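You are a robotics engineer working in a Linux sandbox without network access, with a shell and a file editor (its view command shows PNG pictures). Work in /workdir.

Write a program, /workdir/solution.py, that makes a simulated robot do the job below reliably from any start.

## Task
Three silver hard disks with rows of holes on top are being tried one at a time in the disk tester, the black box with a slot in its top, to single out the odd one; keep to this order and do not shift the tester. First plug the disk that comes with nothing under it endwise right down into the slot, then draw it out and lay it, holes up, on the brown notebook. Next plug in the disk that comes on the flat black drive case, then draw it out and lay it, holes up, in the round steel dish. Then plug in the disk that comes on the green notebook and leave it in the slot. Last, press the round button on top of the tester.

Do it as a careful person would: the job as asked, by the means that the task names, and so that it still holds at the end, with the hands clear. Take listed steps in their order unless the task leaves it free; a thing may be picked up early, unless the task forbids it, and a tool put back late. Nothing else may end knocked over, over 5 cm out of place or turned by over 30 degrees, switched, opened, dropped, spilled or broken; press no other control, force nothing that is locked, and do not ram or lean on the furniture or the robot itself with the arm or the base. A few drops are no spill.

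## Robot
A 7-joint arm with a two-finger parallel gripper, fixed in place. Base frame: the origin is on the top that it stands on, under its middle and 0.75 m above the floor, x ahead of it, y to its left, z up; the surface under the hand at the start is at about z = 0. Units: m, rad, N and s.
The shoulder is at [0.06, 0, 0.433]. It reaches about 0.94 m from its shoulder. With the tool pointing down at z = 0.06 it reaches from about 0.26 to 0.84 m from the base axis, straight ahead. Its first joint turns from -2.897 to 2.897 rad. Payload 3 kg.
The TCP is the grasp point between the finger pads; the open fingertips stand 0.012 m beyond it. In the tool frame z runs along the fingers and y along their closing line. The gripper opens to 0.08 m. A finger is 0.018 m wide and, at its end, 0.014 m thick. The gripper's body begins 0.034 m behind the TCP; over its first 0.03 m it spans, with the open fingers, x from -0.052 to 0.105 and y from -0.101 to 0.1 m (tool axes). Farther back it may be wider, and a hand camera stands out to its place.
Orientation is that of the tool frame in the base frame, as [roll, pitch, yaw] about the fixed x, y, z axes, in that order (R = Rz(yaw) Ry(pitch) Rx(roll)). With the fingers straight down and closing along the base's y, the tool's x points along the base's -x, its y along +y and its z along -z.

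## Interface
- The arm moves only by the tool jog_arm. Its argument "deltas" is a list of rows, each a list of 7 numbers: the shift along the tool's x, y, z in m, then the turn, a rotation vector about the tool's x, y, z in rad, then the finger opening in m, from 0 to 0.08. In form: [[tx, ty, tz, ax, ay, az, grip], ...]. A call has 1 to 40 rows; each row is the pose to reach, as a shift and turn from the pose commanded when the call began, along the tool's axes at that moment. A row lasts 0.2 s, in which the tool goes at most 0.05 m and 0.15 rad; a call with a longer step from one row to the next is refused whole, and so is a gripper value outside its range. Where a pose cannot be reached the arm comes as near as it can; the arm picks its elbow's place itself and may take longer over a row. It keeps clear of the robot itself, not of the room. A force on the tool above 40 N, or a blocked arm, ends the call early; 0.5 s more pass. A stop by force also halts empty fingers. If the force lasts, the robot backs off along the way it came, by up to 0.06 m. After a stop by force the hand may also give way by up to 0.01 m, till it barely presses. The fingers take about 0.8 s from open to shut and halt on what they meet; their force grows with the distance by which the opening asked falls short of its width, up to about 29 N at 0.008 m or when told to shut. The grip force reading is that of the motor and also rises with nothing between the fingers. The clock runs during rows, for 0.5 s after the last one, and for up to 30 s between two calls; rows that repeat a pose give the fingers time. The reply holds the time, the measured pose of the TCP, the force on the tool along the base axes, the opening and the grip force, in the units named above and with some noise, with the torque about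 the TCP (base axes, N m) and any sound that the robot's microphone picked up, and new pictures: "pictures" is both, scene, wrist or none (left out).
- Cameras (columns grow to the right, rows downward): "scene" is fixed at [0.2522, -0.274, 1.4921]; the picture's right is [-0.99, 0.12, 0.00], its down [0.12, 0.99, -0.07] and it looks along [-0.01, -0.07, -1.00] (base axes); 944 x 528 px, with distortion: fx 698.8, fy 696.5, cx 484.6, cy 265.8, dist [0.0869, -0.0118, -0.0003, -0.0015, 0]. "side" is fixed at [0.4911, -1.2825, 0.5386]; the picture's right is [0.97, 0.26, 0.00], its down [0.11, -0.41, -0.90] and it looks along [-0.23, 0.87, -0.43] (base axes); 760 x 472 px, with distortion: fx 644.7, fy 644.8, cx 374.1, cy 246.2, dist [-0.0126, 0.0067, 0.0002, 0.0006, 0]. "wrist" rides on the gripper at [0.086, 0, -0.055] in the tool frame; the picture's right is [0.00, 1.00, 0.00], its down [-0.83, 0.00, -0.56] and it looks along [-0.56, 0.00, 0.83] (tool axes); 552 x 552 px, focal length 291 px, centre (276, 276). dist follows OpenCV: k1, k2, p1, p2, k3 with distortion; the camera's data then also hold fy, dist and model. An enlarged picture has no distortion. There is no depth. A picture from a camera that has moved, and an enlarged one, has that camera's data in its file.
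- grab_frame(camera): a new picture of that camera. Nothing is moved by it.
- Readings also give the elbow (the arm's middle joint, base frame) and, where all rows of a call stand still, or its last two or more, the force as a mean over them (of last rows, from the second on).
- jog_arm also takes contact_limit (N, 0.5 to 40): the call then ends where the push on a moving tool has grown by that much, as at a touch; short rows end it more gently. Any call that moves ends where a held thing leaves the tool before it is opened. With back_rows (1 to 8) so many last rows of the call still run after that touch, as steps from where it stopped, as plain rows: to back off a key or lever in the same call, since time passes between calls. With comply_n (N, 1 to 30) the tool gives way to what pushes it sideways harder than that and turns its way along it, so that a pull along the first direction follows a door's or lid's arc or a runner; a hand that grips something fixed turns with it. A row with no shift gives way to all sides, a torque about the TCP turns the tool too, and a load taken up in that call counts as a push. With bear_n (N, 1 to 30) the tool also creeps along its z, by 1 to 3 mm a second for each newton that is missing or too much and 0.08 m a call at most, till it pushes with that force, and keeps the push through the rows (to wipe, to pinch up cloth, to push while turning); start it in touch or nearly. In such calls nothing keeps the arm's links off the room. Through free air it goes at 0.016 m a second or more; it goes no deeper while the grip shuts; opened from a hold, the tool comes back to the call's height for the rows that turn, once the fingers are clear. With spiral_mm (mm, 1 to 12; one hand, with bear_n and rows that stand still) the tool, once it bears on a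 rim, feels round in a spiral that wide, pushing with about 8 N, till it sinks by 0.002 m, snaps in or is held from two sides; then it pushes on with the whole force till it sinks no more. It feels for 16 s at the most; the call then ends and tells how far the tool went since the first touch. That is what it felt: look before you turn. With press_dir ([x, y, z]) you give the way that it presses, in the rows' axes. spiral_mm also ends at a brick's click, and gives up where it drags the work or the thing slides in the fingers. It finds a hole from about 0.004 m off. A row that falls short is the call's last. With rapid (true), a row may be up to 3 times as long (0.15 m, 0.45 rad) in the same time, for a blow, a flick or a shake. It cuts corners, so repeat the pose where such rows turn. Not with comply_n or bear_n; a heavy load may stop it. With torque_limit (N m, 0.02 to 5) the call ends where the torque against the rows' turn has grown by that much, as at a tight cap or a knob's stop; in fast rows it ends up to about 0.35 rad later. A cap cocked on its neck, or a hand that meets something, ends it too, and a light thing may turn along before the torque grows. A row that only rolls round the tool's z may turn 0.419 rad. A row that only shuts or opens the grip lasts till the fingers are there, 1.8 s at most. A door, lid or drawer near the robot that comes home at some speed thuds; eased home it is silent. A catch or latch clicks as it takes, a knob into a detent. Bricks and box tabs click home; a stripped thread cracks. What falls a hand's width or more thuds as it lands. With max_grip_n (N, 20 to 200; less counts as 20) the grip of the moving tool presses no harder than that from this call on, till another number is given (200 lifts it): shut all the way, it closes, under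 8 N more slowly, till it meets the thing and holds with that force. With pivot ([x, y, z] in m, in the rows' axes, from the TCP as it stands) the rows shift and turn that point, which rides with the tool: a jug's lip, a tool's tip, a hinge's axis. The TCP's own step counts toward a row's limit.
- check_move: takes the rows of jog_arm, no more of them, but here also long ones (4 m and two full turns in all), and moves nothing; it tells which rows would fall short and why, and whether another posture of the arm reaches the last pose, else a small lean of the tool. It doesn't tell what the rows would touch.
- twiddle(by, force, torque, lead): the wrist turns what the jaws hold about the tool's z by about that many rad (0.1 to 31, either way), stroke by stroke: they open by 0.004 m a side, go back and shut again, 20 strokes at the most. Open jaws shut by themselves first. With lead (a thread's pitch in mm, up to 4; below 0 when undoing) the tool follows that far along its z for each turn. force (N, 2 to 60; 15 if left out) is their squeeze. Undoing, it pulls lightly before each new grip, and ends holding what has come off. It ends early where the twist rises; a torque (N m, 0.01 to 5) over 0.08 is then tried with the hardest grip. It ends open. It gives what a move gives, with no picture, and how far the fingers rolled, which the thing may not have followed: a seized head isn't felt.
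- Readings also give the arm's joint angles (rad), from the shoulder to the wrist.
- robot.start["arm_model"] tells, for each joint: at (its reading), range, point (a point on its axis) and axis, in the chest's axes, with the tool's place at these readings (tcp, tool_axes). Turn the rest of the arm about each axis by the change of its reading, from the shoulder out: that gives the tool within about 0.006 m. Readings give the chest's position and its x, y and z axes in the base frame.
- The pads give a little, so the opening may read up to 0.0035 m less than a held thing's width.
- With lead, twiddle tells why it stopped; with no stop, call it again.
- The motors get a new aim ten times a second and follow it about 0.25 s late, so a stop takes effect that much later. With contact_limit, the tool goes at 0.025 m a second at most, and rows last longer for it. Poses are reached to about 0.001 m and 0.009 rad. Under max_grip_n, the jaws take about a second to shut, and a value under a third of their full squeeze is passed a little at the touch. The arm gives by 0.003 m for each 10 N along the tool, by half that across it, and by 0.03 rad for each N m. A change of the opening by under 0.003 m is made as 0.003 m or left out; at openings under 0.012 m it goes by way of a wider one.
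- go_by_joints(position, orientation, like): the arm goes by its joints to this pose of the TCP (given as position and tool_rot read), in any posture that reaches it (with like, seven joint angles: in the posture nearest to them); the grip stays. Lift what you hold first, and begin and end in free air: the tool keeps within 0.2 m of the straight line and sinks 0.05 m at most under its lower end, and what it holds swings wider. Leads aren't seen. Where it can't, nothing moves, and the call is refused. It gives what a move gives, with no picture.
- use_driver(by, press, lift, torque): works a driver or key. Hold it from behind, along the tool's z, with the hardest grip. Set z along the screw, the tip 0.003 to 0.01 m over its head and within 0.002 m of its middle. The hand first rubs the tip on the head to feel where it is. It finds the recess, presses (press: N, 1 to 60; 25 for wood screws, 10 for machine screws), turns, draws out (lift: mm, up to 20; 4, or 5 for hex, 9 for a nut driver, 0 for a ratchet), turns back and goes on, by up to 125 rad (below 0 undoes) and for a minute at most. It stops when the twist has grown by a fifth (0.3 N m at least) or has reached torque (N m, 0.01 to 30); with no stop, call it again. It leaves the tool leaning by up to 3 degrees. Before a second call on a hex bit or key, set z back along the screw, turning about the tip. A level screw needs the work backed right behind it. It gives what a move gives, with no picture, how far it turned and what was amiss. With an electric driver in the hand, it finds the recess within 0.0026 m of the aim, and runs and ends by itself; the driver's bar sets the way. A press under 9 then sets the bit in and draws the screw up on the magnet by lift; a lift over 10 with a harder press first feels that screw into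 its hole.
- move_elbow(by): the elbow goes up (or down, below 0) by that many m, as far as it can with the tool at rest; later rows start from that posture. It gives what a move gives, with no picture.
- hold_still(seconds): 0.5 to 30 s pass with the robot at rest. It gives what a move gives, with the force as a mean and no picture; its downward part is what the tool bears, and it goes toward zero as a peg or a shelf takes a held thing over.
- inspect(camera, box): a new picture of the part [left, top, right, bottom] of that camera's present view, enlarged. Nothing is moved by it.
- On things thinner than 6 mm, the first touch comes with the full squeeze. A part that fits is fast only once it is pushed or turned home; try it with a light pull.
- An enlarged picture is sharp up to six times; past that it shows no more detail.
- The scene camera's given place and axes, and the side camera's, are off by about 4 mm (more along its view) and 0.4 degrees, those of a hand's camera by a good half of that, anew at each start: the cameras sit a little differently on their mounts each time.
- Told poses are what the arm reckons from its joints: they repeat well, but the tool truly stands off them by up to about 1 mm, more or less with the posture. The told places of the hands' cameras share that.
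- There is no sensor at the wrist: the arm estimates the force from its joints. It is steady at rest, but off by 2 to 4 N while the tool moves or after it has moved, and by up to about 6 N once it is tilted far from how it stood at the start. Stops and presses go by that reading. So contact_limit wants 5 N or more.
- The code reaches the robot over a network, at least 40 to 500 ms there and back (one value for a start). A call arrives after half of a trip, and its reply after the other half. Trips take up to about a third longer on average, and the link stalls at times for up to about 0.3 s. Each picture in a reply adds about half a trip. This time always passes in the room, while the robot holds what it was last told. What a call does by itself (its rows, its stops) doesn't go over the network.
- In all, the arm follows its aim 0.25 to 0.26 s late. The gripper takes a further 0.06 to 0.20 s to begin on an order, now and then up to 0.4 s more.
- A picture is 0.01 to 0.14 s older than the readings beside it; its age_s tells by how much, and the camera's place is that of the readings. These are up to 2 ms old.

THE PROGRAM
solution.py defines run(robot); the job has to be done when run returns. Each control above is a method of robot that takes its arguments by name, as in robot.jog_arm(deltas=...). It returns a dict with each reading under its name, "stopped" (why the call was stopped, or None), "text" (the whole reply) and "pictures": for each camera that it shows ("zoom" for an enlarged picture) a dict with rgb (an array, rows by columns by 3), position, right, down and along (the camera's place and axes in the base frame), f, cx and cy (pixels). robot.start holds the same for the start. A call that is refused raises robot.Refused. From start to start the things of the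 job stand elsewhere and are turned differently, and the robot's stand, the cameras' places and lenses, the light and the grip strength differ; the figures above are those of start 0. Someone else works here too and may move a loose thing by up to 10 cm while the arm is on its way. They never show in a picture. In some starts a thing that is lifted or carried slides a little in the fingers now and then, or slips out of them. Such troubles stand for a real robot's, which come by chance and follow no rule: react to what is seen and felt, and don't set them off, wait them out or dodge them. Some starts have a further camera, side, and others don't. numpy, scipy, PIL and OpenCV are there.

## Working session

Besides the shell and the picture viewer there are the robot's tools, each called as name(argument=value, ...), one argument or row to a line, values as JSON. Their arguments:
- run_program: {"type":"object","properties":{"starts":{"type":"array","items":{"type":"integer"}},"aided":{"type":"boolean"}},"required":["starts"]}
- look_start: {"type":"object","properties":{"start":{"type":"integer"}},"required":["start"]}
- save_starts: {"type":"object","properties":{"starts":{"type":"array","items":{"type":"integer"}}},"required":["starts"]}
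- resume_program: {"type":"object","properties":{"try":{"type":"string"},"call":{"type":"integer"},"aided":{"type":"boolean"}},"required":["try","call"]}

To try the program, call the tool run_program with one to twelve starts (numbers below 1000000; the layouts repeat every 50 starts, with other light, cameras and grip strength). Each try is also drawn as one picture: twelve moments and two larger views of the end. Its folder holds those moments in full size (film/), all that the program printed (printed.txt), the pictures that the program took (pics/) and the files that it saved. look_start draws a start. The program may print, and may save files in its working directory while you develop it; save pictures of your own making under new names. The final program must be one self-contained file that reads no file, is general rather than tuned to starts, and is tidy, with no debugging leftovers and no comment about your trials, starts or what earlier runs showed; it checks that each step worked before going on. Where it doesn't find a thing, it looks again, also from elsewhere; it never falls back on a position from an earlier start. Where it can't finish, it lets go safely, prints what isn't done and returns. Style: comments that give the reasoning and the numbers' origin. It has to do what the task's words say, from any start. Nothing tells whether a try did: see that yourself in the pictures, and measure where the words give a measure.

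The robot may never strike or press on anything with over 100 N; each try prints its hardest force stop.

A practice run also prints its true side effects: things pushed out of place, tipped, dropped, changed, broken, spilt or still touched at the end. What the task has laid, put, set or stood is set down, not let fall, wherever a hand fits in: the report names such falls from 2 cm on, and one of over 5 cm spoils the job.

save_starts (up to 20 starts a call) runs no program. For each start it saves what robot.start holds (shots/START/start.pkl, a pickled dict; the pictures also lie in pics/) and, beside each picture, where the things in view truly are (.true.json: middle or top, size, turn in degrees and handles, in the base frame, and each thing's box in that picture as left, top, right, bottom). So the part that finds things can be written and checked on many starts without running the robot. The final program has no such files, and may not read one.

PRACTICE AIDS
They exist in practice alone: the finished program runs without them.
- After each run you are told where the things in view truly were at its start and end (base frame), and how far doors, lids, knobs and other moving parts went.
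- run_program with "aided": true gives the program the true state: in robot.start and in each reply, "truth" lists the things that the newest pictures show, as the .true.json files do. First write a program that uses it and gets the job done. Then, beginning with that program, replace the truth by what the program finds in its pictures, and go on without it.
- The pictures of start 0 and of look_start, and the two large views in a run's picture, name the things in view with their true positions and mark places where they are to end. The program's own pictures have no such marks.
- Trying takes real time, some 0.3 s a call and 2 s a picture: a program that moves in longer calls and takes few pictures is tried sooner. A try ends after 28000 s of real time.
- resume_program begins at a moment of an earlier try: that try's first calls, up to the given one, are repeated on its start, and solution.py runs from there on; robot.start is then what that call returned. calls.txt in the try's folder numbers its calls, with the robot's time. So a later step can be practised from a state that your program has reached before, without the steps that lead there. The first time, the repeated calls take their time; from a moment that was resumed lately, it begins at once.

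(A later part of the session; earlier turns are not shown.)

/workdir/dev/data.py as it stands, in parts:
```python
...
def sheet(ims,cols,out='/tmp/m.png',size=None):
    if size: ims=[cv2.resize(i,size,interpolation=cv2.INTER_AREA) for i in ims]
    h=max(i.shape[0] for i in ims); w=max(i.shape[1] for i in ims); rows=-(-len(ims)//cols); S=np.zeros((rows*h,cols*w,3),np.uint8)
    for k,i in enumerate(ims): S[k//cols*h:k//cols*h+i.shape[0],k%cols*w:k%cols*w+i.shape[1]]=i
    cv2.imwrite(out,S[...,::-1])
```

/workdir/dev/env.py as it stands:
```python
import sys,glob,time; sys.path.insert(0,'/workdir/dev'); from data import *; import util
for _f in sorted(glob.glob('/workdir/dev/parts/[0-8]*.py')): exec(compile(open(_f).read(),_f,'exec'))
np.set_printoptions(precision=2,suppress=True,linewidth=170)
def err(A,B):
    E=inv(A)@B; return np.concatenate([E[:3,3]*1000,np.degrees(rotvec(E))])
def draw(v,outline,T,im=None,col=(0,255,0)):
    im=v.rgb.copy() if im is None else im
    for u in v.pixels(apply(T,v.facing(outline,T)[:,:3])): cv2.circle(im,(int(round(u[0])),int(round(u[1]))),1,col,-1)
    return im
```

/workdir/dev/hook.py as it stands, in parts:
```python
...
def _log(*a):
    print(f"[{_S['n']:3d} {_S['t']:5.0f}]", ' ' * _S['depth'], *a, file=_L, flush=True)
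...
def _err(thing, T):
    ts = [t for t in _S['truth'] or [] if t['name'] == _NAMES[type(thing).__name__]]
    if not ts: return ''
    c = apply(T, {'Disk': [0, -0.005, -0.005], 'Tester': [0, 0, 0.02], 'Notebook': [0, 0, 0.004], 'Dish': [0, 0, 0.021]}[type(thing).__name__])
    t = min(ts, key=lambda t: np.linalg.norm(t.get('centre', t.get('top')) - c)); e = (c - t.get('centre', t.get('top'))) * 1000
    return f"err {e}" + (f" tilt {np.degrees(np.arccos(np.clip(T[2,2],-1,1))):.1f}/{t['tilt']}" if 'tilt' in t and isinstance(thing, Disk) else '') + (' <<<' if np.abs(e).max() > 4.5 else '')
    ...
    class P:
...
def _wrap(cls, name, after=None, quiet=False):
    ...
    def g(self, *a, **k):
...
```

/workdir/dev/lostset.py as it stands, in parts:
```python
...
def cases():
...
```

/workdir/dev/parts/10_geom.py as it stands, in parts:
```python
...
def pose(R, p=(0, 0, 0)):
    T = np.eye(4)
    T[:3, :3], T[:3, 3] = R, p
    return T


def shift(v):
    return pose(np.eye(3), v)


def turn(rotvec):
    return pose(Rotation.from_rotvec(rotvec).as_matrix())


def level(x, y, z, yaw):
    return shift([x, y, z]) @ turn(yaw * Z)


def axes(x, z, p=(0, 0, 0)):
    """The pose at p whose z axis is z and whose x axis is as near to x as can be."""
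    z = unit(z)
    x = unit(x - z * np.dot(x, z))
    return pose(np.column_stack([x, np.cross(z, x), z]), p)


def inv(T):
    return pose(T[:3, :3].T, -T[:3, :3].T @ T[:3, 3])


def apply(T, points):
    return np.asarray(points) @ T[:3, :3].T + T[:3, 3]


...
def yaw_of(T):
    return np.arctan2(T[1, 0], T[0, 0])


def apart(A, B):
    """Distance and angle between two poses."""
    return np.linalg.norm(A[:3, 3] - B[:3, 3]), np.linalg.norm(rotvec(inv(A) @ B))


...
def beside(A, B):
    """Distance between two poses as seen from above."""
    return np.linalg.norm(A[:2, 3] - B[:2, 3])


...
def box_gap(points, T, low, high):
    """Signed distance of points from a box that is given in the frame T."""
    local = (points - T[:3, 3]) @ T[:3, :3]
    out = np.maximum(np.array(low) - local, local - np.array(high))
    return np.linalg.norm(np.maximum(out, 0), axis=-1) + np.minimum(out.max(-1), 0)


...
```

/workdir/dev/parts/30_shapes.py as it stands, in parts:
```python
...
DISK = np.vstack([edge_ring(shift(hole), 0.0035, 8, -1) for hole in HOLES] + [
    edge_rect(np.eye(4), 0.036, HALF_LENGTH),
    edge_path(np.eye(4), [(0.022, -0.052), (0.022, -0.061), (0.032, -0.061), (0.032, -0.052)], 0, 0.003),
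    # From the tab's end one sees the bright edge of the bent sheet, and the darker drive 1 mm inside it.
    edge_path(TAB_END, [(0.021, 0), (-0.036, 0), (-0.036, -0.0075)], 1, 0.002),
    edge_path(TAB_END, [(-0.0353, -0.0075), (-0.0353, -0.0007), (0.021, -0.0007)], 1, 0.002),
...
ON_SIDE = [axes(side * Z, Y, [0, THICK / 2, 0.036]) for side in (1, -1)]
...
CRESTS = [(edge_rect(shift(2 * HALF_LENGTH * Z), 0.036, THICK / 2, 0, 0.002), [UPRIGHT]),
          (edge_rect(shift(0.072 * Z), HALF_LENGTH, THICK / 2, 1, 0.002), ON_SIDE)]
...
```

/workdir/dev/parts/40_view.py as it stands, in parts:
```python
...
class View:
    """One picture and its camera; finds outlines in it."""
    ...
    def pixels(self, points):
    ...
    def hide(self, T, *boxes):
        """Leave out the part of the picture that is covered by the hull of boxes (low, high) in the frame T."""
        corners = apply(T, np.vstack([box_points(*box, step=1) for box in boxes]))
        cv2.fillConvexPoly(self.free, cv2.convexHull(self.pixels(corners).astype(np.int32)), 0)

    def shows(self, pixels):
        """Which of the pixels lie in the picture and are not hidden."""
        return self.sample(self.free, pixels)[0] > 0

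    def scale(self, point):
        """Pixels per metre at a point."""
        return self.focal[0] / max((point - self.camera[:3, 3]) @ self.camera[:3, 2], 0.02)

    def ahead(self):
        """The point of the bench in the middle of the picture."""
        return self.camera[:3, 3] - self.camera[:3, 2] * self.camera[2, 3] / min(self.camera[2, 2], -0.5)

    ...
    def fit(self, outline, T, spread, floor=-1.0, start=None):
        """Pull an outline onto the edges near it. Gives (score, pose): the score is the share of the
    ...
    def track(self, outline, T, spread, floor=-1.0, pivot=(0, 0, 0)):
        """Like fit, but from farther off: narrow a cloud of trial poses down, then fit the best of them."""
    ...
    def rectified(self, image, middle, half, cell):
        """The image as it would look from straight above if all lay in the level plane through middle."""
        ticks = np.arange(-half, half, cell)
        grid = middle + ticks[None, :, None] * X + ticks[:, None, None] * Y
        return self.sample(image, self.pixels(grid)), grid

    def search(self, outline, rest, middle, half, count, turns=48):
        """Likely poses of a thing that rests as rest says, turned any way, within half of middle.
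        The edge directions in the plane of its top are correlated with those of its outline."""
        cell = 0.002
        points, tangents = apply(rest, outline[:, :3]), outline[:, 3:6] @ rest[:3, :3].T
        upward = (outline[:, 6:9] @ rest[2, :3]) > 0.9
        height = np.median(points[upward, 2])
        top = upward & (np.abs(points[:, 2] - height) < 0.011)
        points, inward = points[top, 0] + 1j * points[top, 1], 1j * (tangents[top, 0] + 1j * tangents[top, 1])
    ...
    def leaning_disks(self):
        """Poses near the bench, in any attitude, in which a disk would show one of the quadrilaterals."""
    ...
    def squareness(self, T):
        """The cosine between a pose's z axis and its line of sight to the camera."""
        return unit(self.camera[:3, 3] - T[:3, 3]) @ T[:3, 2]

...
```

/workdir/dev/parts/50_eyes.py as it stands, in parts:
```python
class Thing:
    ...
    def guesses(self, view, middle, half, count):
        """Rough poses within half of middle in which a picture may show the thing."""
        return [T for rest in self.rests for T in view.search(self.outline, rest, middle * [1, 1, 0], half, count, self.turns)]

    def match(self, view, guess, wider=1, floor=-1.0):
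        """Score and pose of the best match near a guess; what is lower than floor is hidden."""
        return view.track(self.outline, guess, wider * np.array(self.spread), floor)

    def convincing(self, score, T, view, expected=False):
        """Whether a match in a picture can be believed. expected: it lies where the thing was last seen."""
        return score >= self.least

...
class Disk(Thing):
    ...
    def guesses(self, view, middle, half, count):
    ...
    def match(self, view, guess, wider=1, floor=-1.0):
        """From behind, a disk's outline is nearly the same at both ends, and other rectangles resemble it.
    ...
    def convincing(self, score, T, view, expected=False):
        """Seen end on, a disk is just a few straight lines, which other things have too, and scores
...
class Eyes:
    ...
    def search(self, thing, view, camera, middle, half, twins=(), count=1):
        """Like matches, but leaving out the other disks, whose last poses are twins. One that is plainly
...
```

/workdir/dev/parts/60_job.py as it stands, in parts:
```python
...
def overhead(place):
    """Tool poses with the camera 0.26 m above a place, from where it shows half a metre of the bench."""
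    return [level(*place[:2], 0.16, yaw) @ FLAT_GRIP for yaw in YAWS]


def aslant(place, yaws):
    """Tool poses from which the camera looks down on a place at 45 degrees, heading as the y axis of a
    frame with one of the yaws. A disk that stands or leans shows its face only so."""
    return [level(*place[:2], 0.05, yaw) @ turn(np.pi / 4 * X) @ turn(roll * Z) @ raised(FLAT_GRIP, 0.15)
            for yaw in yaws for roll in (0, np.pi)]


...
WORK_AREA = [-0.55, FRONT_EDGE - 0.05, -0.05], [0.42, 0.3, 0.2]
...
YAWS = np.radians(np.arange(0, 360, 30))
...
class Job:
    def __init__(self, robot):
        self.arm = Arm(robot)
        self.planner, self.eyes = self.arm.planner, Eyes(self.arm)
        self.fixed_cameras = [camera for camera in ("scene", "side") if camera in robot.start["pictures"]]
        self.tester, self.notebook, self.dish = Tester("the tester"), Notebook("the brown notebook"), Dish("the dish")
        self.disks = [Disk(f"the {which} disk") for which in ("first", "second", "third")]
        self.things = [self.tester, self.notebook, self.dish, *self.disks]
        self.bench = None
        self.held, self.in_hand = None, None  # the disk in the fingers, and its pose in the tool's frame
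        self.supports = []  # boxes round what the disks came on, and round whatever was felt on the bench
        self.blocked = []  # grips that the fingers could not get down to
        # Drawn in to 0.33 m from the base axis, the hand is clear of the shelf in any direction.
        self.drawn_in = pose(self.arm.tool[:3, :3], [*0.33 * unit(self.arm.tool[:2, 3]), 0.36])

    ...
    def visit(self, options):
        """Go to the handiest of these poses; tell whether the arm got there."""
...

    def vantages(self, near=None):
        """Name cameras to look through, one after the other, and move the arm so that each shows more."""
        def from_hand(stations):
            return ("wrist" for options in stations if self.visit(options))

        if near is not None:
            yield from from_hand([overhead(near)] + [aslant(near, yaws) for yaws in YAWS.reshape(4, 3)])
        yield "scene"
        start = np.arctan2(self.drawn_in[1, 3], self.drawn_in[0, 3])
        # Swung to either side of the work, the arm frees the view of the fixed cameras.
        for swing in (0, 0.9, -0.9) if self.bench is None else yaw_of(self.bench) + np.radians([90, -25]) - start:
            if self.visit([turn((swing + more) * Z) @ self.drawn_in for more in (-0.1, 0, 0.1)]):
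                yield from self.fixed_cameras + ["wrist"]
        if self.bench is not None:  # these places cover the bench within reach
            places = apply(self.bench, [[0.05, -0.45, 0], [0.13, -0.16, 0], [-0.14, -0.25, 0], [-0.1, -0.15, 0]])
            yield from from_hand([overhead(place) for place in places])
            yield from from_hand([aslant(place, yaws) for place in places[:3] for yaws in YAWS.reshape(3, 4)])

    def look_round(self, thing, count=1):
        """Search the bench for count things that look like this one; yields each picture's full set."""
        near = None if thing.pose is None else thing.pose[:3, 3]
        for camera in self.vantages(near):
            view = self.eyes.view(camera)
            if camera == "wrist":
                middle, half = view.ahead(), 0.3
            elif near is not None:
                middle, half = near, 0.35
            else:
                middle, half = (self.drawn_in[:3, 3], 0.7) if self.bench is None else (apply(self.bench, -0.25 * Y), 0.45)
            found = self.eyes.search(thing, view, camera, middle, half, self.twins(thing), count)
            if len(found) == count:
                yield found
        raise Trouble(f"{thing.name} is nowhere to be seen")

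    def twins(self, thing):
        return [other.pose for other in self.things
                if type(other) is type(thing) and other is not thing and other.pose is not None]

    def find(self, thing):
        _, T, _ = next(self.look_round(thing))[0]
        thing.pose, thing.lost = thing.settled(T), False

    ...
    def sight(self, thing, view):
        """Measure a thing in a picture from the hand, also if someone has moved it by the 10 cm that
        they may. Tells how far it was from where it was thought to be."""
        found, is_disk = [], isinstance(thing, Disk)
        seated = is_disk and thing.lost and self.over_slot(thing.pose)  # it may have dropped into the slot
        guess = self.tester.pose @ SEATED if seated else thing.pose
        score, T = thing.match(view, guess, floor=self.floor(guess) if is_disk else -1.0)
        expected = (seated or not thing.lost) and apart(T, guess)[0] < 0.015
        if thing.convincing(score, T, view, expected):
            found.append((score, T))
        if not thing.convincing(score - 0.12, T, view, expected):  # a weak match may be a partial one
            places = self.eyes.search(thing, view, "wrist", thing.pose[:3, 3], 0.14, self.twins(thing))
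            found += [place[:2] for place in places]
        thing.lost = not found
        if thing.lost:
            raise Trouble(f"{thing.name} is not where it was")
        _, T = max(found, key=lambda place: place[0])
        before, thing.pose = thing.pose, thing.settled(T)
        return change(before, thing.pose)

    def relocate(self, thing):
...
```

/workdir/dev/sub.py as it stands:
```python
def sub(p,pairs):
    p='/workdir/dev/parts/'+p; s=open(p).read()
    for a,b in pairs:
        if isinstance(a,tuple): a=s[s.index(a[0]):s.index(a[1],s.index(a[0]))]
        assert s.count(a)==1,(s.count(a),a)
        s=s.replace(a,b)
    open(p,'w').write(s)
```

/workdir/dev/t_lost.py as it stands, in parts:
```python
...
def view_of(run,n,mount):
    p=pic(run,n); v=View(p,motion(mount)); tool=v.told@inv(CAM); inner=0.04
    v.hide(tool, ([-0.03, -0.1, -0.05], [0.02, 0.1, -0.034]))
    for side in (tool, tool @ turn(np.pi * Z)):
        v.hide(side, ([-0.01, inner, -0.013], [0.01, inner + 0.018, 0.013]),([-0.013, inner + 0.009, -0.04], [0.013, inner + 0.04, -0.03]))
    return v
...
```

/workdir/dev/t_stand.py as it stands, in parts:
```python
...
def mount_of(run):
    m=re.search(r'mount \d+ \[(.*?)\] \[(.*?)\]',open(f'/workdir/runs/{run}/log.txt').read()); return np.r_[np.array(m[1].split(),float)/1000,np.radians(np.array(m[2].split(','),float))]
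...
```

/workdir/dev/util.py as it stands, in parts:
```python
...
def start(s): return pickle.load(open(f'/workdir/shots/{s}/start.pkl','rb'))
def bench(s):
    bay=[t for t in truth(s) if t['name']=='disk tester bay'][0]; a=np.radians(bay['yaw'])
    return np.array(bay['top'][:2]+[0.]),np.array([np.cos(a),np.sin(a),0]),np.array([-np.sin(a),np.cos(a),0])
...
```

```bash
cd /workdir; cat > /tmp/d2.py <<'E'
import sys; sys.argv=sys.argv[:1]; exec(open('/workdir/dev/t_stand.py').read().split("def stands")[0])
run='041_start65'; m=mount_of(run); o,ex,ey=util.bench(15); B=axes(ex,Z,o); d=Disk('d')
v=view_of(run,26,m); best=[]
for yaw in np.arange(0,6.28,.2):
    for r in ON_SIDE:
        best.append(v.track(DISK,level(.322,.033,.007,yaw)@r,d.spread))
best.sort(key=lambda b:-b[0]); s,P=best[0]; print([(round(s,2),(T[:3,3]*1000).round(),round(v.squareness(T),2)) for s,T in best[:4]], P[:3,:3].round(2))
for n in (22,23,24,25,26):
    v=view_of(run,n,m); s,T=d.match(v,P); print(n,round(s,2),round(v.squareness(T),2),d.convincing(s,T,v),err(P,T).round())
    for h in (0,.008,.016):
        C=v.search(CRESTS[1][0],shift(h*Z),v.ahead()*[1,1,0],.3,30,96); k=[(i,round(beside(T,P)*1000)) for i,T in enumerate(C) if beside(T,P)<.03]; print('    h',h,k)
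    print('    lean',[round(apart(T,P)[0]*1000) for T in v.leaning_disks() if apart(T,P)[0]<.05])
E
OMP_NUM_THREADS=1 python3 /tmp/d2.py 2>&1 | head -70
```

```text
[(np.float64(0.73), array([319.,  32.,  42.]), np.float64(0.4)), (np.float64(0.73), array([319.,  31.,  42.]), np.float64(0.4)), (np.float64(0.72), array([319.,  31.,  42.]), np.float64(0.4)), (np.float64(0.67), array([344.,  34.,  46.]), np.float64(-0.03))] [[ 0.07  0.53 -0.84]
 [-0.1  -0.84 -0.54]
 [-0.99  0.12 -0.01]]
22 0.0 0.02 False [0. 0. 0. 0. 0. 0.]
    h 0 [(17, 16)]
    h 0.008 [(16, 10)]
    h 0.016 [(15, 3)]
    lean []
23 0.47 0.23 False [-0.  1.  0. -0. -0. -0.]
    h 0 [(8, 10)]
    h 0.008 [(2, 13), (8, 26)]
    h 0.016 [(6, 5)]
    lean []
24 0.6 -0.41 False [ 0. -1.  2.  1. -1.  0.]
    h 0 []
    h 0.008 []
    h 0.016 []
    lean []
25 0.78 -0.46 False [-2. -0. -0.  1. -1.  0.]
    h 0 []
    h 0.008 []
    h 0.016 []
    lean []
26 0.73 0.4 True [ 0. -0. -0. -0. -0.  0.]
    h 0 [(3, 13)]
    h 0.008 [(4, 11), (16, 21)]
    h 0.016 [(7, 30), (9, 10)]
    lean []
```

```bash
cd /workdir; cat >> /tmp/d2.py <<'E'
print()
for n in (25,26):
    v=view_of(run,n,m); t=time.time(); G=d.guesses(v,v.ahead(),.3,4); t1=time.time(); G=[v.fit(DISK,T,d.spread) for T in G if box_gap(T[:3,3],B,*WORK_AREA)<0]; t2=time.time()
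    G=sorted([g for g in G if d.convincing(1,g[1],v)],key=lambda g:-g[0]); print(n,len(G),t1-t,t2-t1)
    for i,(s,T) in enumerate(G):
        if beside(T,P)<.04:
            t=time.time(); print('  ',i,round(s,2),err(P,T).round(),[round(d.match(v,T,w)[0],2) for w in (1,2,3)],(time.time()-t)/3)
E
OMP_NUM_THREADS=1 python3 /tmp/d2.py 2>&1 | tail -14
```

```text
26 0.73 0.4 True [ 0. -0. -0. -0. -0.  0.]
    h 0 [(3, 13)]
    h 0.008 [(4, 11), (16, 21)]
    h 0.016 [(7, 30), (9, 10)]
    lean []

25 83 1.8584506511688232 0.5372910499572754
26 51 1.7955801486968994 0.3487246036529541
   18 0.35 [  5.   2.  -6. -10.   0.  -8.] [np.float64(0.39), np.float64(0.66), np.float64(0.48)] 0.10323357582092285
   22 0.34 [   4.    0.  -15.  -11. -178.   16.] [np.float64(0.42), np.float64(0.47), np.float64(0.48)] 0.1462554931640625
   28 0.26 [  27.  -32.  -10. -109.  -19.  113.] [np.float64(0.3), np.float64(0.31), np.float64(0.31)] 0.15021888415018717
   33 0.25 [  5.   2.  -6.  -0.  14. 173.] [np.float64(0.51), np.float64(0.61), np.float64(0.46)] 0.14835127194722494
   34 0.24 [  4.   1. -15. 170.  -9.  -1.] [np.float64(0.33), np.float64(0.44), np.float64(0.42)] 0.13993048667907715
   38 0.23 [  14.   -7.    5. -109.  -19.  112.] [np.float64(0.32), np.float64(0.34), np.float64(0.3)] 0.1572264035542806
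```

```bash
cd /workdir; python3 dev/lostset.py | grep -E " (8[0-9]|9[0-9]) (True|False)"; cat > /tmp/d3.py <<'E'
import sys; A0=sys.argv; sys.argv=sys.argv[:1]; exec(open('/workdir/dev/t_stand.py').read().split("def stands")[0])
C=[c for c in cases() if 60<c['tilt']<120 and c['ok']]
C+=[dict(run='037_start15',pics=[(n,0) for n in ns],pos=np.array(p)) for ns,p in (([100,101,102,103,104,107,108],[.35,.01,.05]),([113,114,115],[.47,-.23,.036]))]
C+=[dict(run='041_start65',pics=[(n,0) for n in (22,23,24,25,26,48)],pos=np.array([.32,.032,.042]))]
for c in C:
    o,ex,ey=util.bench(int(c['run'].split('start')[1])%50); B=axes(ex,Z,o)
    for n,_ in c['pics'][:7]:
        v=view_of(c['run'],n,mount_of(c['run'])); F=[]
        for k,((crest,rests),h) in enumerate(product(CRESTS,(0.0,.016))):
            for T in v.search(crest,shift(h*Z),v.ahead()*[1,1,0],.3,6,96):
                if box_gap(T[:3,3],B,*WORK_AREA)<0:
                    s,T=v.fit(crest,T,(.005,.005,.005,.01,.05,.05)); F.append((s,beside(T,shift(c['pos'])),k//2))
        F.sort(reverse=True); px=v.pixels(c['pos'])
        print(c['run'],n,'in' if v.shows(px)[0] else '--',f'down {-v.camera[2,2]:.2f}','true',[(i,round(float(s),2),k) for i,(s,d,k) in enumerate(F) if d<.035][:2],'junk',[(round(float(s),2),k) for s,d,k in F if d>=.035][:3],flush=True)
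E
OMP_NUM_THREADS=1 python3 /tmp/d3.py
```

```text
021_start1 90 True [ 285. -209.   51.]  91*
023_start2 90 True [ 286. -215.   55.]  41
023_start6 90 True [349.  40.  51.]  40*
023_start8 90 True [ 283. -212.   56.]  77 93 104*
023_start8 90 True [ 284. -212.   52.]  109*
025_start10 90 True [ 458. -122.   35.]  89 90 91 92*
030_start11 90 True [641.   3.  53.]  69 70 71*
030_start13 85 True [446. 515.  86.]  53 54 55 71 82 83 84 85 86 87*
032_start1 90 True [ 675. -155.   47.]  73 74 75 76 77 78 94 105 106 107 108 109 110 111 112 113 114*
032_start1 90 True [ 676. -152.   47.]  118 119 120 121 122 123 139 150 151 152 153 154 155 156 157 158 159*
032_start4 90 True [535. -34.  49.]  69 70 71*
033_start1 90 True [ 672. -148.   50.]  102 103 104 105 106*
033_start3 90 True [495. -53.  49.]  53 54 55 56 57*
034_start13 90 True [354. 196.  36.]  54 55 56 57*
037_start15 90 True [ 411. -141.   48.]  35 36 37 38 39*
039_start21 90 True [ 484. -100.   51.]  53*
039_start23 90 True [  31. -331.   37.]  30*
039_start24 90 True [415. 267.  51.]  58 59 60*
039_start24 90 True [421. 268.  51.]  92 93 94*
039_start24 90 True [421. 271.  51.]  98 99 100*
041_start29 90 True [ 633. -119.   34.]  105 106 107*
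041_start65 90 False [ 94. 563.  16.]  21 22 23 24 25 26 48*
021_start1 91 -- down 0.05 true [(0, 0.75, 1)] junk [(0.66, 0), (0.66, 0), (0.6, 0)]
023_start2 41 in down 0.99 true [(0, 0.88, 0), (6, 0.67, 1)] junk [(0.85, 0), (0.77, 0), (0.71, 0)]
023_start6 40 -- down 0.06 true [(0, 0.92, 0), (1, 0.78, 0)] junk [(0.66, 1), (0.62, 1), (0.6, 0)]
023_start8 77 in down 0.99 true [(0, 0.89, 0), (1, 0.83, 0)] junk [(0.8, 0), (0.76, 0), (0.74, 0)]
023_start8 93 -- down 0.82 true [] junk [(0.83, 0), (0.79, 0), (0.78, 0)]
023_start8 104 in down 0.82 true [(5, 0.71, 0)] junk [(0.88, 0), (0.87, 0), (0.86, 0)]
023_start8 109 -- down 0.04 true [(1, 0.77, 1), (2, 0.77, 0)] junk [(0.79, 1), (0.77, 1), (0.76, 1)]
025_start10 89 in down 0.99 true [(0, 0.79, 1), (2, 0.76, 1)] junk [(0.78, 0), (0.74, 0), (0.66, 0)]
025_start10 90 in down 1.00 true [] junk [(0.86, 0), (0.81, 0), (0.81, 0)]
025_start10 91 in down 0.70 true [(8, 0.76, 1), (10, 0.65, 0)] junk [(0.88, 0), (0.86, 0), (0.86, 0)]
025_start10 92 in down 0.77 true [(0, 0.96, 1)] junk [(0.85, 0), (0.74, 1), (0.72, 1)]
030_start11 69 in down 0.99 true [(1, 0.58, 1), (7, 0.5, 0)] junk [(0.63, 1), (0.54, 0), (0.53, 1)]
030_start11 70 in down 1.00 true [(0, 0.76, 0), (1, 0.75, 0)] junk [(0.71, 0), (0.7, 0), (0.61, 0)]
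030_start11 71 in down 0.74 true [] junk [(0.76, 0), (0.72, 0), (0.71, 0)]
030_start13 53 in down 0.74 true [(0, 0.78, 0)] junk [(0.71, 1), (0.7, 0), (0.7, 0)]
030_start13 54 in down 0.74 true [(0, 0.74, 0)] junk [(0.72, 1), (0.67, 0), (0.65, 0)]
030_start13 55 in down 0.74 true [] junk [(0.88, 0), (0.75, 0), (0.61, 1)]
030_start13 71 -- down 0.83 true [] junk [(0.84, 0), (0.81, 0), (0.8, 0)]
030_start13 82 -- down 0.82 true [] junk [(0.85, 0), (0.8, 0), (0.49, 1)]
030_start13 83 -- down 1.00 true [] junk [(0.88, 0), (0.88, 0), (0.74, 1)]
030_start13 84 in down 1.00 true [] junk [(0.8, 0), (0.73, 0), (0.68, 1)]
032_start1 73 in down 0.99 true [] junk [(0.92, 1), (0.88, 0), (0.78, 0)]
032_start1 74 in down 1.00 true [(7, 0.84, 0)] junk [(0.88, 1), (0.88, 1), (0.88, 1)]
032_start1 75 in down 0.74 true [] junk [(0.86, 0), (0.85, 0), (0.85, 0)]
032_start1 76 in down 0.74 true [] junk [(0.84, 0), (0.84, 0), (0.83, 0)]
032_start1 77 in down 0.74 true [(0, 0.85, 0), (13, 0.52, 0)] junk [(0.85, 0), (0.82, 0), (0.75, 0)]
032_start1 78 in down 0.74 true [(10, 0.58, 0), (11, 0.56, 1)] junk [(0.83, 0), (0.82, 0), (0.81, 0)]
032_start1 94 -- down 0.83 true [] junk [(0.83, 0), (0.76, 0), (0.62, 0)]
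032_start1 118 in down 0.99 true [] junk [(0.92, 1), (0.9, 1), (0.8, 0)]
032_start1 119 in down 1.00 true [(10, 0.84, 0)] junk [(0.89, 1), (0.88, 0), (0.87, 0)]
032_start1 120 in down 0.74 true [] junk [(0.84, 0), (0.83, 0), (0.82, 0)]
032_start1 121 in down 0.74 true [] junk [(0.83, 0), (0.83, 0), (0.82, 0)]
032_start1 122 in down 0.74 true [(0, 0.89, 0), (11, 0.55, 0)] junk [(0.86, 0), (0.84, 0), (0.74, 0)]
032_start1 123 in down 0.74 true [(10, 0.55, 1), (11, 0.55, 0)] junk [(0.81, 0), (0.79, 0), (0.76, 0)]
032_start1 139 -- down 0.83 true [] junk [(0.82, 0), (0.55, 1), (0.49, 1)]
032_start4 69 in down 0.99 true [(10, 0.52, 0), (17, 0.35, 0)] junk [(0.77, 0), (0.76, 0), (0.74, 0)]
032_start4 70 in down 1.00 true [(4, 0.83, 0), (7, 0.74, 0)] junk [(0.87, 0), (0.86, 0), (0.84, 0)]
032_start4 71 in down 0.67 true [] junk [(0.89, 1), (0.86, 1), (0.86, 0)]
033_start1 102 in down 0.99 true [(3, 0.82, 0)] junk [(0.93, 1), (0.91, 1), (0.82, 0)]
033_start1 103 in down 1.00 true [(10, 0.83, 0)] junk [(0.9, 1), (0.9, 1), (0.89, 1)]
033_start1 104 in down 0.74 true [] junk [(0.85, 0), (0.83, 0), (0.79, 0)]
033_start1 105 in down 0.74 true [] junk [(0.84, 0), (0.84, 0), (0.83, 0)]
033_start1 106 in down 0.74 true [] junk [(0.85, 0), (0.84, 0), (0.78, 0)]
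033_start3 53 in down 0.99 true [(12, 0.56, 0), (14, 0.51, 0)] junk [(0.79, 0), (0.79, 0), (0.77, 1)]
033_start3 54 in down 1.00 true [(0, 0.83, 0)] junk [(0.79, 0), (0.76, 0), (0.75, 0)]
033_start3 55 in down 0.74 true [] junk [(0.88, 1), (0.87, 0), (0.87, 0)]
033_start3 56 in down 0.74 true [(3, 0.75, 0), (21, 0.49, 0)] junk [(0.8, 1), (0.78, 1), (0.76, 1)]
033_start3 57 in down 0.67 true [] junk [(0.91, 0), (0.9, 0), (0.88, 0)]
034_start13 54 in down 0.03 true [] junk [(0.77, 0), (0.7, 1), (0.7, 1)]
034_start13 55 in down 1.00 true [(0, 0.86, 1), (1, 0.85, 1)] junk [(0.73, 0), (0.69, 1), (0.68, 0)]
034_start13 56 in down 0.67 true [(0, 0.96, 1)] junk [(0.86, 0), (0.86, 1), (0.85, 0)]
034_start13 57 in down 0.67 true [(0, 0.9, 1), (3, 0.82, 1)] junk [(0.86, 1), (0.83, 0), (0.79, 1)]
037_start15 35 in down 0.99 true [(2, 0.62, 1), (6, 0.6, 0)] junk [(0.66, 0), (0.64, 0), (0.62, 1)]
037_start15 36 in down 1.00 true [(1, 0.84, 0), (6, 0.56, 1)] junk [(0.85, 0), (0.83, 0), (0.79, 0)]
037_start15 37 in down 0.74 true [] junk [(0.8, 0), (0.73, 1), (0.72, 0)]
037_start15 38 in down 0.74 true [(0, 0.87, 0), (2, 0.68, 1)] junk [(0.68, 1), (0.66, 0), (0.61, 1)]
037_start15 39 in down 0.68 true [(0, 0.9, 0)] junk [(0.9, 0), (0.87, 0), (0.85, 0)]
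039_start21 53 -- down 0.04 true [] junk [(0.84, 0), (0.84, 0), (0.81, 0)]
039_start23 30 in down 0.80 true [(0, 0.95, 1), (3, 0.73, 1)] junk [(0.79, 0), (0.74, 1), (0.72, 1)]
039_start24 58 in down 0.99 true [(1, 0.81, 0), (6, 0.58, 0)] junk [(0.89, 0), (0.66, 0), (0.65, 0)]
039_start24 59 in down 1.00 true [(7, 0.61, 1), (11, 0.52, 1)] junk [(0.88, 0), (0.7, 0), (0.69, 0)]
039_start24 60 in down 0.67 true [] junk [(0.92, 0), (0.89, 0), (0.88, 1)]
039_start24 92 in down 0.99 true [(4, 0.6, 0)] junk [(0.88, 0), (0.67, 1), (0.64, 0)]
039_start24 93 in down 1.00 true [(7, 0.63, 1), (8, 0.6, 1)] junk [(0.88, 0), (0.86, 0), (0.8, 1)]
039_start24 94 in down 0.67 true [] junk [(0.89, 1), (0.88, 1), (0.87, 0)]
039_start24 98 in down 0.99 true [(1, 0.76, 0), (2, 0.74, 0)] junk [(0.89, 0), (0.66, 0), (0.63, 0)]
039_start24 99 in down 1.00 true [(6, 0.62, 1), (10, 0.57, 1)] junk [(0.88, 0), (0.71, 0), (0.69, 0)]
039_start24 100 in down 0.68 true [] junk [(0.89, 1), (0.88, 1), (0.87, 0)]
041_start29 105 in down 0.97 true [(2, 0.66, 1), (8, 0.55, 1)] junk [(0.69, 0), (0.68, 1), (0.65, 0)]
041_start29 106 in down 1.00 true [(2, 0.86, 1), (5, 0.75, 1)] junk [(0.92, 0), (0.88, 0), (0.84, 0)]
041_start29 107 in down 0.74 true [(0, 0.86, 1), (6, 0.74, 1)] junk [(0.84, 0), (0.82, 0), (0.79, 0)]
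037_start15 100 in down 1.00 true [(0, 0.9, 1), (1, 0.84, 1)] junk [(0.73, 1), (0.73, 0), (0.71, 1)]
037_start15 101 in down 0.68 true [(0, 0.95, 1), (1, 0.92, 1)] junk [(0.91, 1), (0.9, 1), (0.85, 0)]
037_start15 102 -- down 0.73 true [] junk [(0.78, 1), (0.77, 0), (0.75, 1)]
037_start15 103 -- down 0.68 true [] junk [(0.87, 0), (0.86, 0), (0.86, 0)]
037_start15 104 in down 0.67 true [(2, 0.89, 1)] junk [(0.91, 1), (0.91, 1), (0.89, 1)]
037_start15 107 in down 0.91 true [(0, 0.89, 0), (1, 0.82, 0)] junk [(0.49, 0), (0.48, 1), (0.46, 1)]
037_start15 108 in down 0.91 true [(0, 0.76, 0), (2, 0.56, 1)] junk [(0.66, 1), (0.55, 0), (0.53, 1)]
037_start15 113 -- down 0.08 true [] junk [(0.97, 1), (0.92, 0), (0.91, 0)]
037_start15 114 in down 1.00 true [(1, 0.81, 1), (3, 0.78, 1)] junk [(0.84, 1), (0.78, 0), (0.76, 0)]
037_start15 115 in down 0.68 true [(12, 0.69, 1)] junk [(0.9, 1), (0.88, 1), (0.84, 1)]
041_start65 22 in down 1.00 true [] junk [(0.75, 1), (0.72, 1), (0.72, 0)]
041_start65 23 in down 0.67 true [] junk [(0.9, 1), (0.89, 1), (0.78, 0)]
041_start65 24 -- down 0.74 true [] junk [(0.78, 1), (0.74, 1), (0.73, 1)]
041_start65 25 in down 0.74 true [] junk [(0.88, 0), (0.83, 0), (0.82, 0)]
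041_start65 26 in down 0.68 true [(4, 0.69, 1)] junk [(0.92, 1), (0.88, 1), (0.77, 0)]
041_start65 48 in down 0.83 true [] junk [(0.81, 0), (0.76, 0), (0.74, 0)]
```

```bash
cd /workdir; cat > /tmp/d4.py <<'E'
exec(open('/workdir/dev/env.py').read()); from data import sheet
ims=[]
for n in range(0,30):
    p=util.start(n)['pictures']['scene']; o,ex,ey=util.bench(n); B=axes(ex,Z,o); v=View(p); im=p['rgb'].copy()
    q=v.pixels(apply(B,[[-.4,-.63,0],[.33,-.63,0],[.33,.1,0],[-.4,.1,0]])).astype(np.int32); cv2.polylines(im,[q],True,(255,0,0),2)
    print(n,apply(inv(B),p['position']).round(2),im.shape[:2],round(v.scale(apply(B,[0,-.3,0]))),end=' | ')
    ims.append(cv2.resize(im,(300,190),interpolation=cv2.INTER_AREA))
sheet(ims,5)
E
python3 /tmp/d4.py
```

```text
0 [-0.13 -0.28  1.49] (528, 944) 467 | 1 [-0.18 -0.01  1.08] (528, 944) 618 | 2 [ 0.33 -0.2   1.01] (528, 944) 478 | 3 [-0.33 -0.12  0.96] (528, 944) 679 | 4 [-0.05 -0.22  1.08] (528, 944) 474 | 5 [ 0.3  -0.23  1.44] (528, 944) 474 | 6 [ 0.34 -0.26  1.36] (528, 944) 501 | 7 [ 0.2  -0.47  1.45] (528, 944) 474 | 8 [ 0.2  -0.34  1.07] (528, 944) 639 | 9 [-0.12 -0.19  1.04] (528, 944) 630 | 10 [ 0.04 -0.17  1.08] (528, 944) 448 | 11 [-0.22 -0.36  1.06] (528, 944) 593 | 12 [ 0.51 -0.21  1.38] (528, 944) 476 | 13 [ 0.03 -0.16  1.09] (528, 944) 397 | 14 [ 0.   -0.06  1.06] (528, 944) 522 | 15 [ 0.42 -0.04  1.32] (528, 944) 433 | 16 [-0.06 -0.14  1.07] (528, 944) 526 | 17 [ 0.24 -0.07  1.02] (528, 944) 387 | 18 [-0.01 -0.18  1.08] (528, 944) 461 | 19 [0.11 0.04 1.1 ] (528, 944) 431 | 20 [ 0.26 -0.07  1.43] (528, 944) 423 | 21 [-0.14 -0.04  1.06] (528, 944) 635 | 22 [-0.28 -0.1   1.05] (528, 944) 634 | 23 [ 0.24 -0.17  1.46] (528, 944) 472 | 24 [-0.2  -0.12  1.04] (528, 944) 648 | 25 [ 0.11 -0.16  1.12] (528, 944) 369 | 26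 [ 0.04 -0.11  1.04] (528, 944) 469 | 27 [ 0.04 -0.05  1.43] (528, 944) 482 | 28 [ 0.17 -0.1   1.08] (528, 944) 372 | 29 [ 0.06 -0.11  1.11] (528, 944) 415 | 
```

View /tmp/m.png

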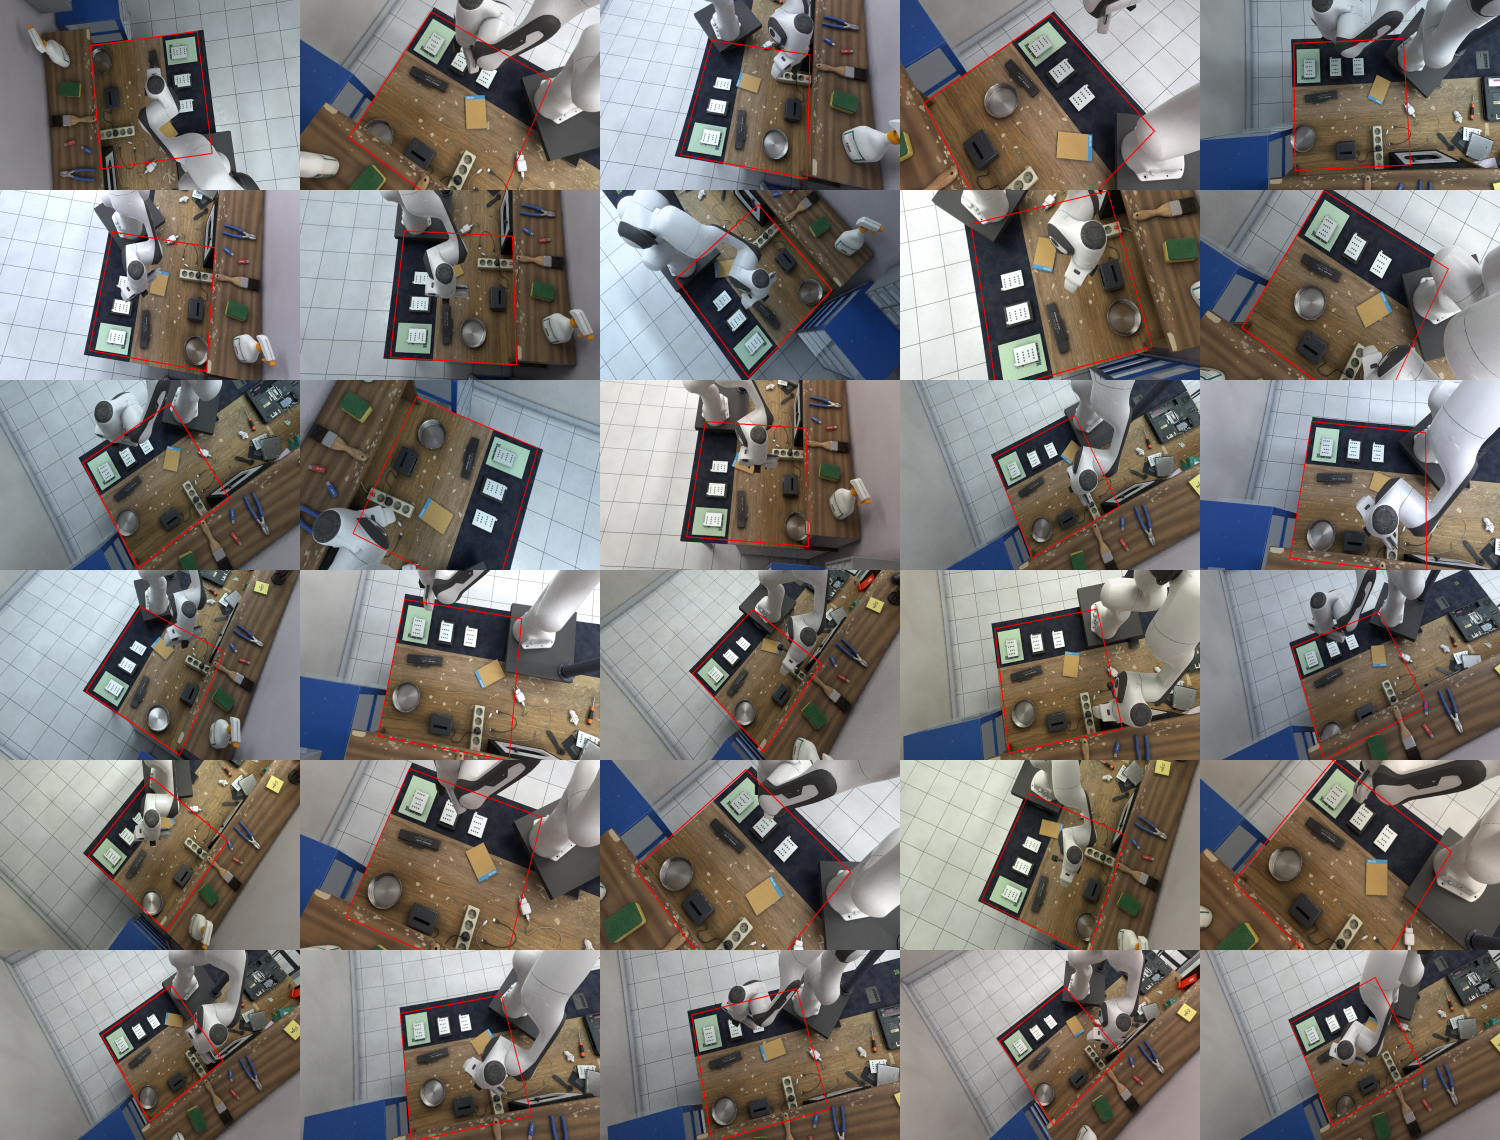

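```bash
cd /workdir/dev; cat > /tmp/e3.py <<'E'
from sub import sub
sub('40_view.py',[
('''    def search(self, outline, rest, middle, half, count, turns=48):''',
'''    def changes(self, earlier, middle, half, count):
        """The places within half of middle where this picture differs most from an earlier one of the
        same camera. Those near the middle count a little more."""
        difference = cv2.GaussianBlur(self.light - earlier.light, (0, 0), 1.0)
        difference = np.abs(difference - np.median(difference, axis=(0, 1))).mean(2) * self.free
        flat, grid = self.rectified(difference, middle, half, 0.004)
        flat = cv2.GaussianBlur(flat, (0, 0), 5) * (1 - 0.5 * np.linalg.norm(grid - middle, axis=2) / half)
        places = []
        for _ in range(count):
            places.append(grid[np.unravel_index(flat.argmax(), flat.shape)])
            flat[np.linalg.norm(grid - places[-1], axis=2) < 0.1] = -1
        return places

    def search(self, outline, rest, middle, half, count, turns=48):''')])
sub('60_job.py',[
('''        self.bench = None
''','''        self.bench = None
        self.backdrop = None  # the fixed camera's picture of the bench before anything was touched
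'''),
(('''    def vantages(self, near=None):''','''        if self.bench is not None:  # these places'''),
'''    def swing_aside(self, degrees):
        """Draw the hand in and turn it to this heading in the bench's frame, or from where it began."""
        swing = np.radians(degrees)
        if self.bench is not None:
            swing += yaw_of(self.bench) - np.arctan2(self.drawn_in[1, 3], self.drawn_in[0, 3])
        return self.visit([turn((swing + more) * Z) @ self.drawn_in for more in (0, -0.1, 0.1)])

    def novelties(self, thing):
        """Places near a lost thing's last one where something lies that was not there at first. From far
        above, a disk that stands on edge is too thin to be known, but the change still shows."""
        if self.backdrop is None or not self.swing_aside(90):
            return []
        view = self.eyes.view("scene")
        for T in [under for under, _, _ in self.supports] + self.twins(thing):
            view.hide(T, ([-0.05, -0.075, -0.015], [0.05, 0.065, 0.01]))
        return view.changes(self.backdrop, np.append(thing.pose[:2, 3], 0.04), 0.35, 2)

    def vantages(self, thing):
        """Name cameras to look through, one after the other, and move the arm so that each shows more."""
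        def from_hand(stations):
            return ("wrist" for options in stations if self.visit(options))

        def round_about(place):
            return from_hand([overhead(place)] + [aslant(place, yaws) for yaws in YAWS.reshape(4, 3)])

        if thing.pose is not None:
            yield from round_about(thing.pose[:3, 3])
            for place in self.novelties(thing):
                yield from round_about(place)
        yield "scene"
        # Swung to either side of the work, the arm frees the view of the fixed cameras.
        for degrees in (0, 50, -50) if self.bench is None else (90, -25):
            if self.swing_aside(degrees):
                yield from self.fixed_cameras + ["wrist"]
'''),
('''        near = None if thing.pose is None else thing.pose[:3, 3]
        for camera in self.vantages(near):''','''        for camera in self.vantages(thing):'''),
('''            elif near is not None:
                middle, half = near, 0.35''','''            elif thing.pose is not None:
                middle, half = thing.pose[:3, 3], 0.35'''),
('''            if thing.lost:
                self.find(thing)

    def calibrate''','''            if thing.lost:
                self.find(thing)
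        if self.swing_aside(90):
            self.backdrop = self.eyes.view("scene")

    def calibrate'''),
])
E
PYTHONPATH=. python3 /tmp/e3.py
cat >> hook.py <<'E'
_wrap(Job, 'novelties', lambda j, r, t: _log('novelties', [(p * 1000).round() for p in r], [_err(t, shift(p)) for p in r]), True)
E
cat > skip.py <<'E'

# ======== development: make the local search fail, so that the later stages are used
_van = Job.vantages
def _v(self, thing):
    if thing.pose is not None:
        for place in self.novelties(thing):
            for o in [overhead(place)] + [aslant(place, yaws) for yaws in YAWS.reshape(4, 3)]:
                if self.visit(o): yield 'wrist'
    yield from _van(self, thing)
Job.vantages = _v
Job.relocate = lambda self, thing: self.find(thing)
P_END, P_FLAT = 0.5, 0.5
E
./build.sh dev/hook.py dev/stress.py dev/skip.py
```

```text
1852 solution.py
```

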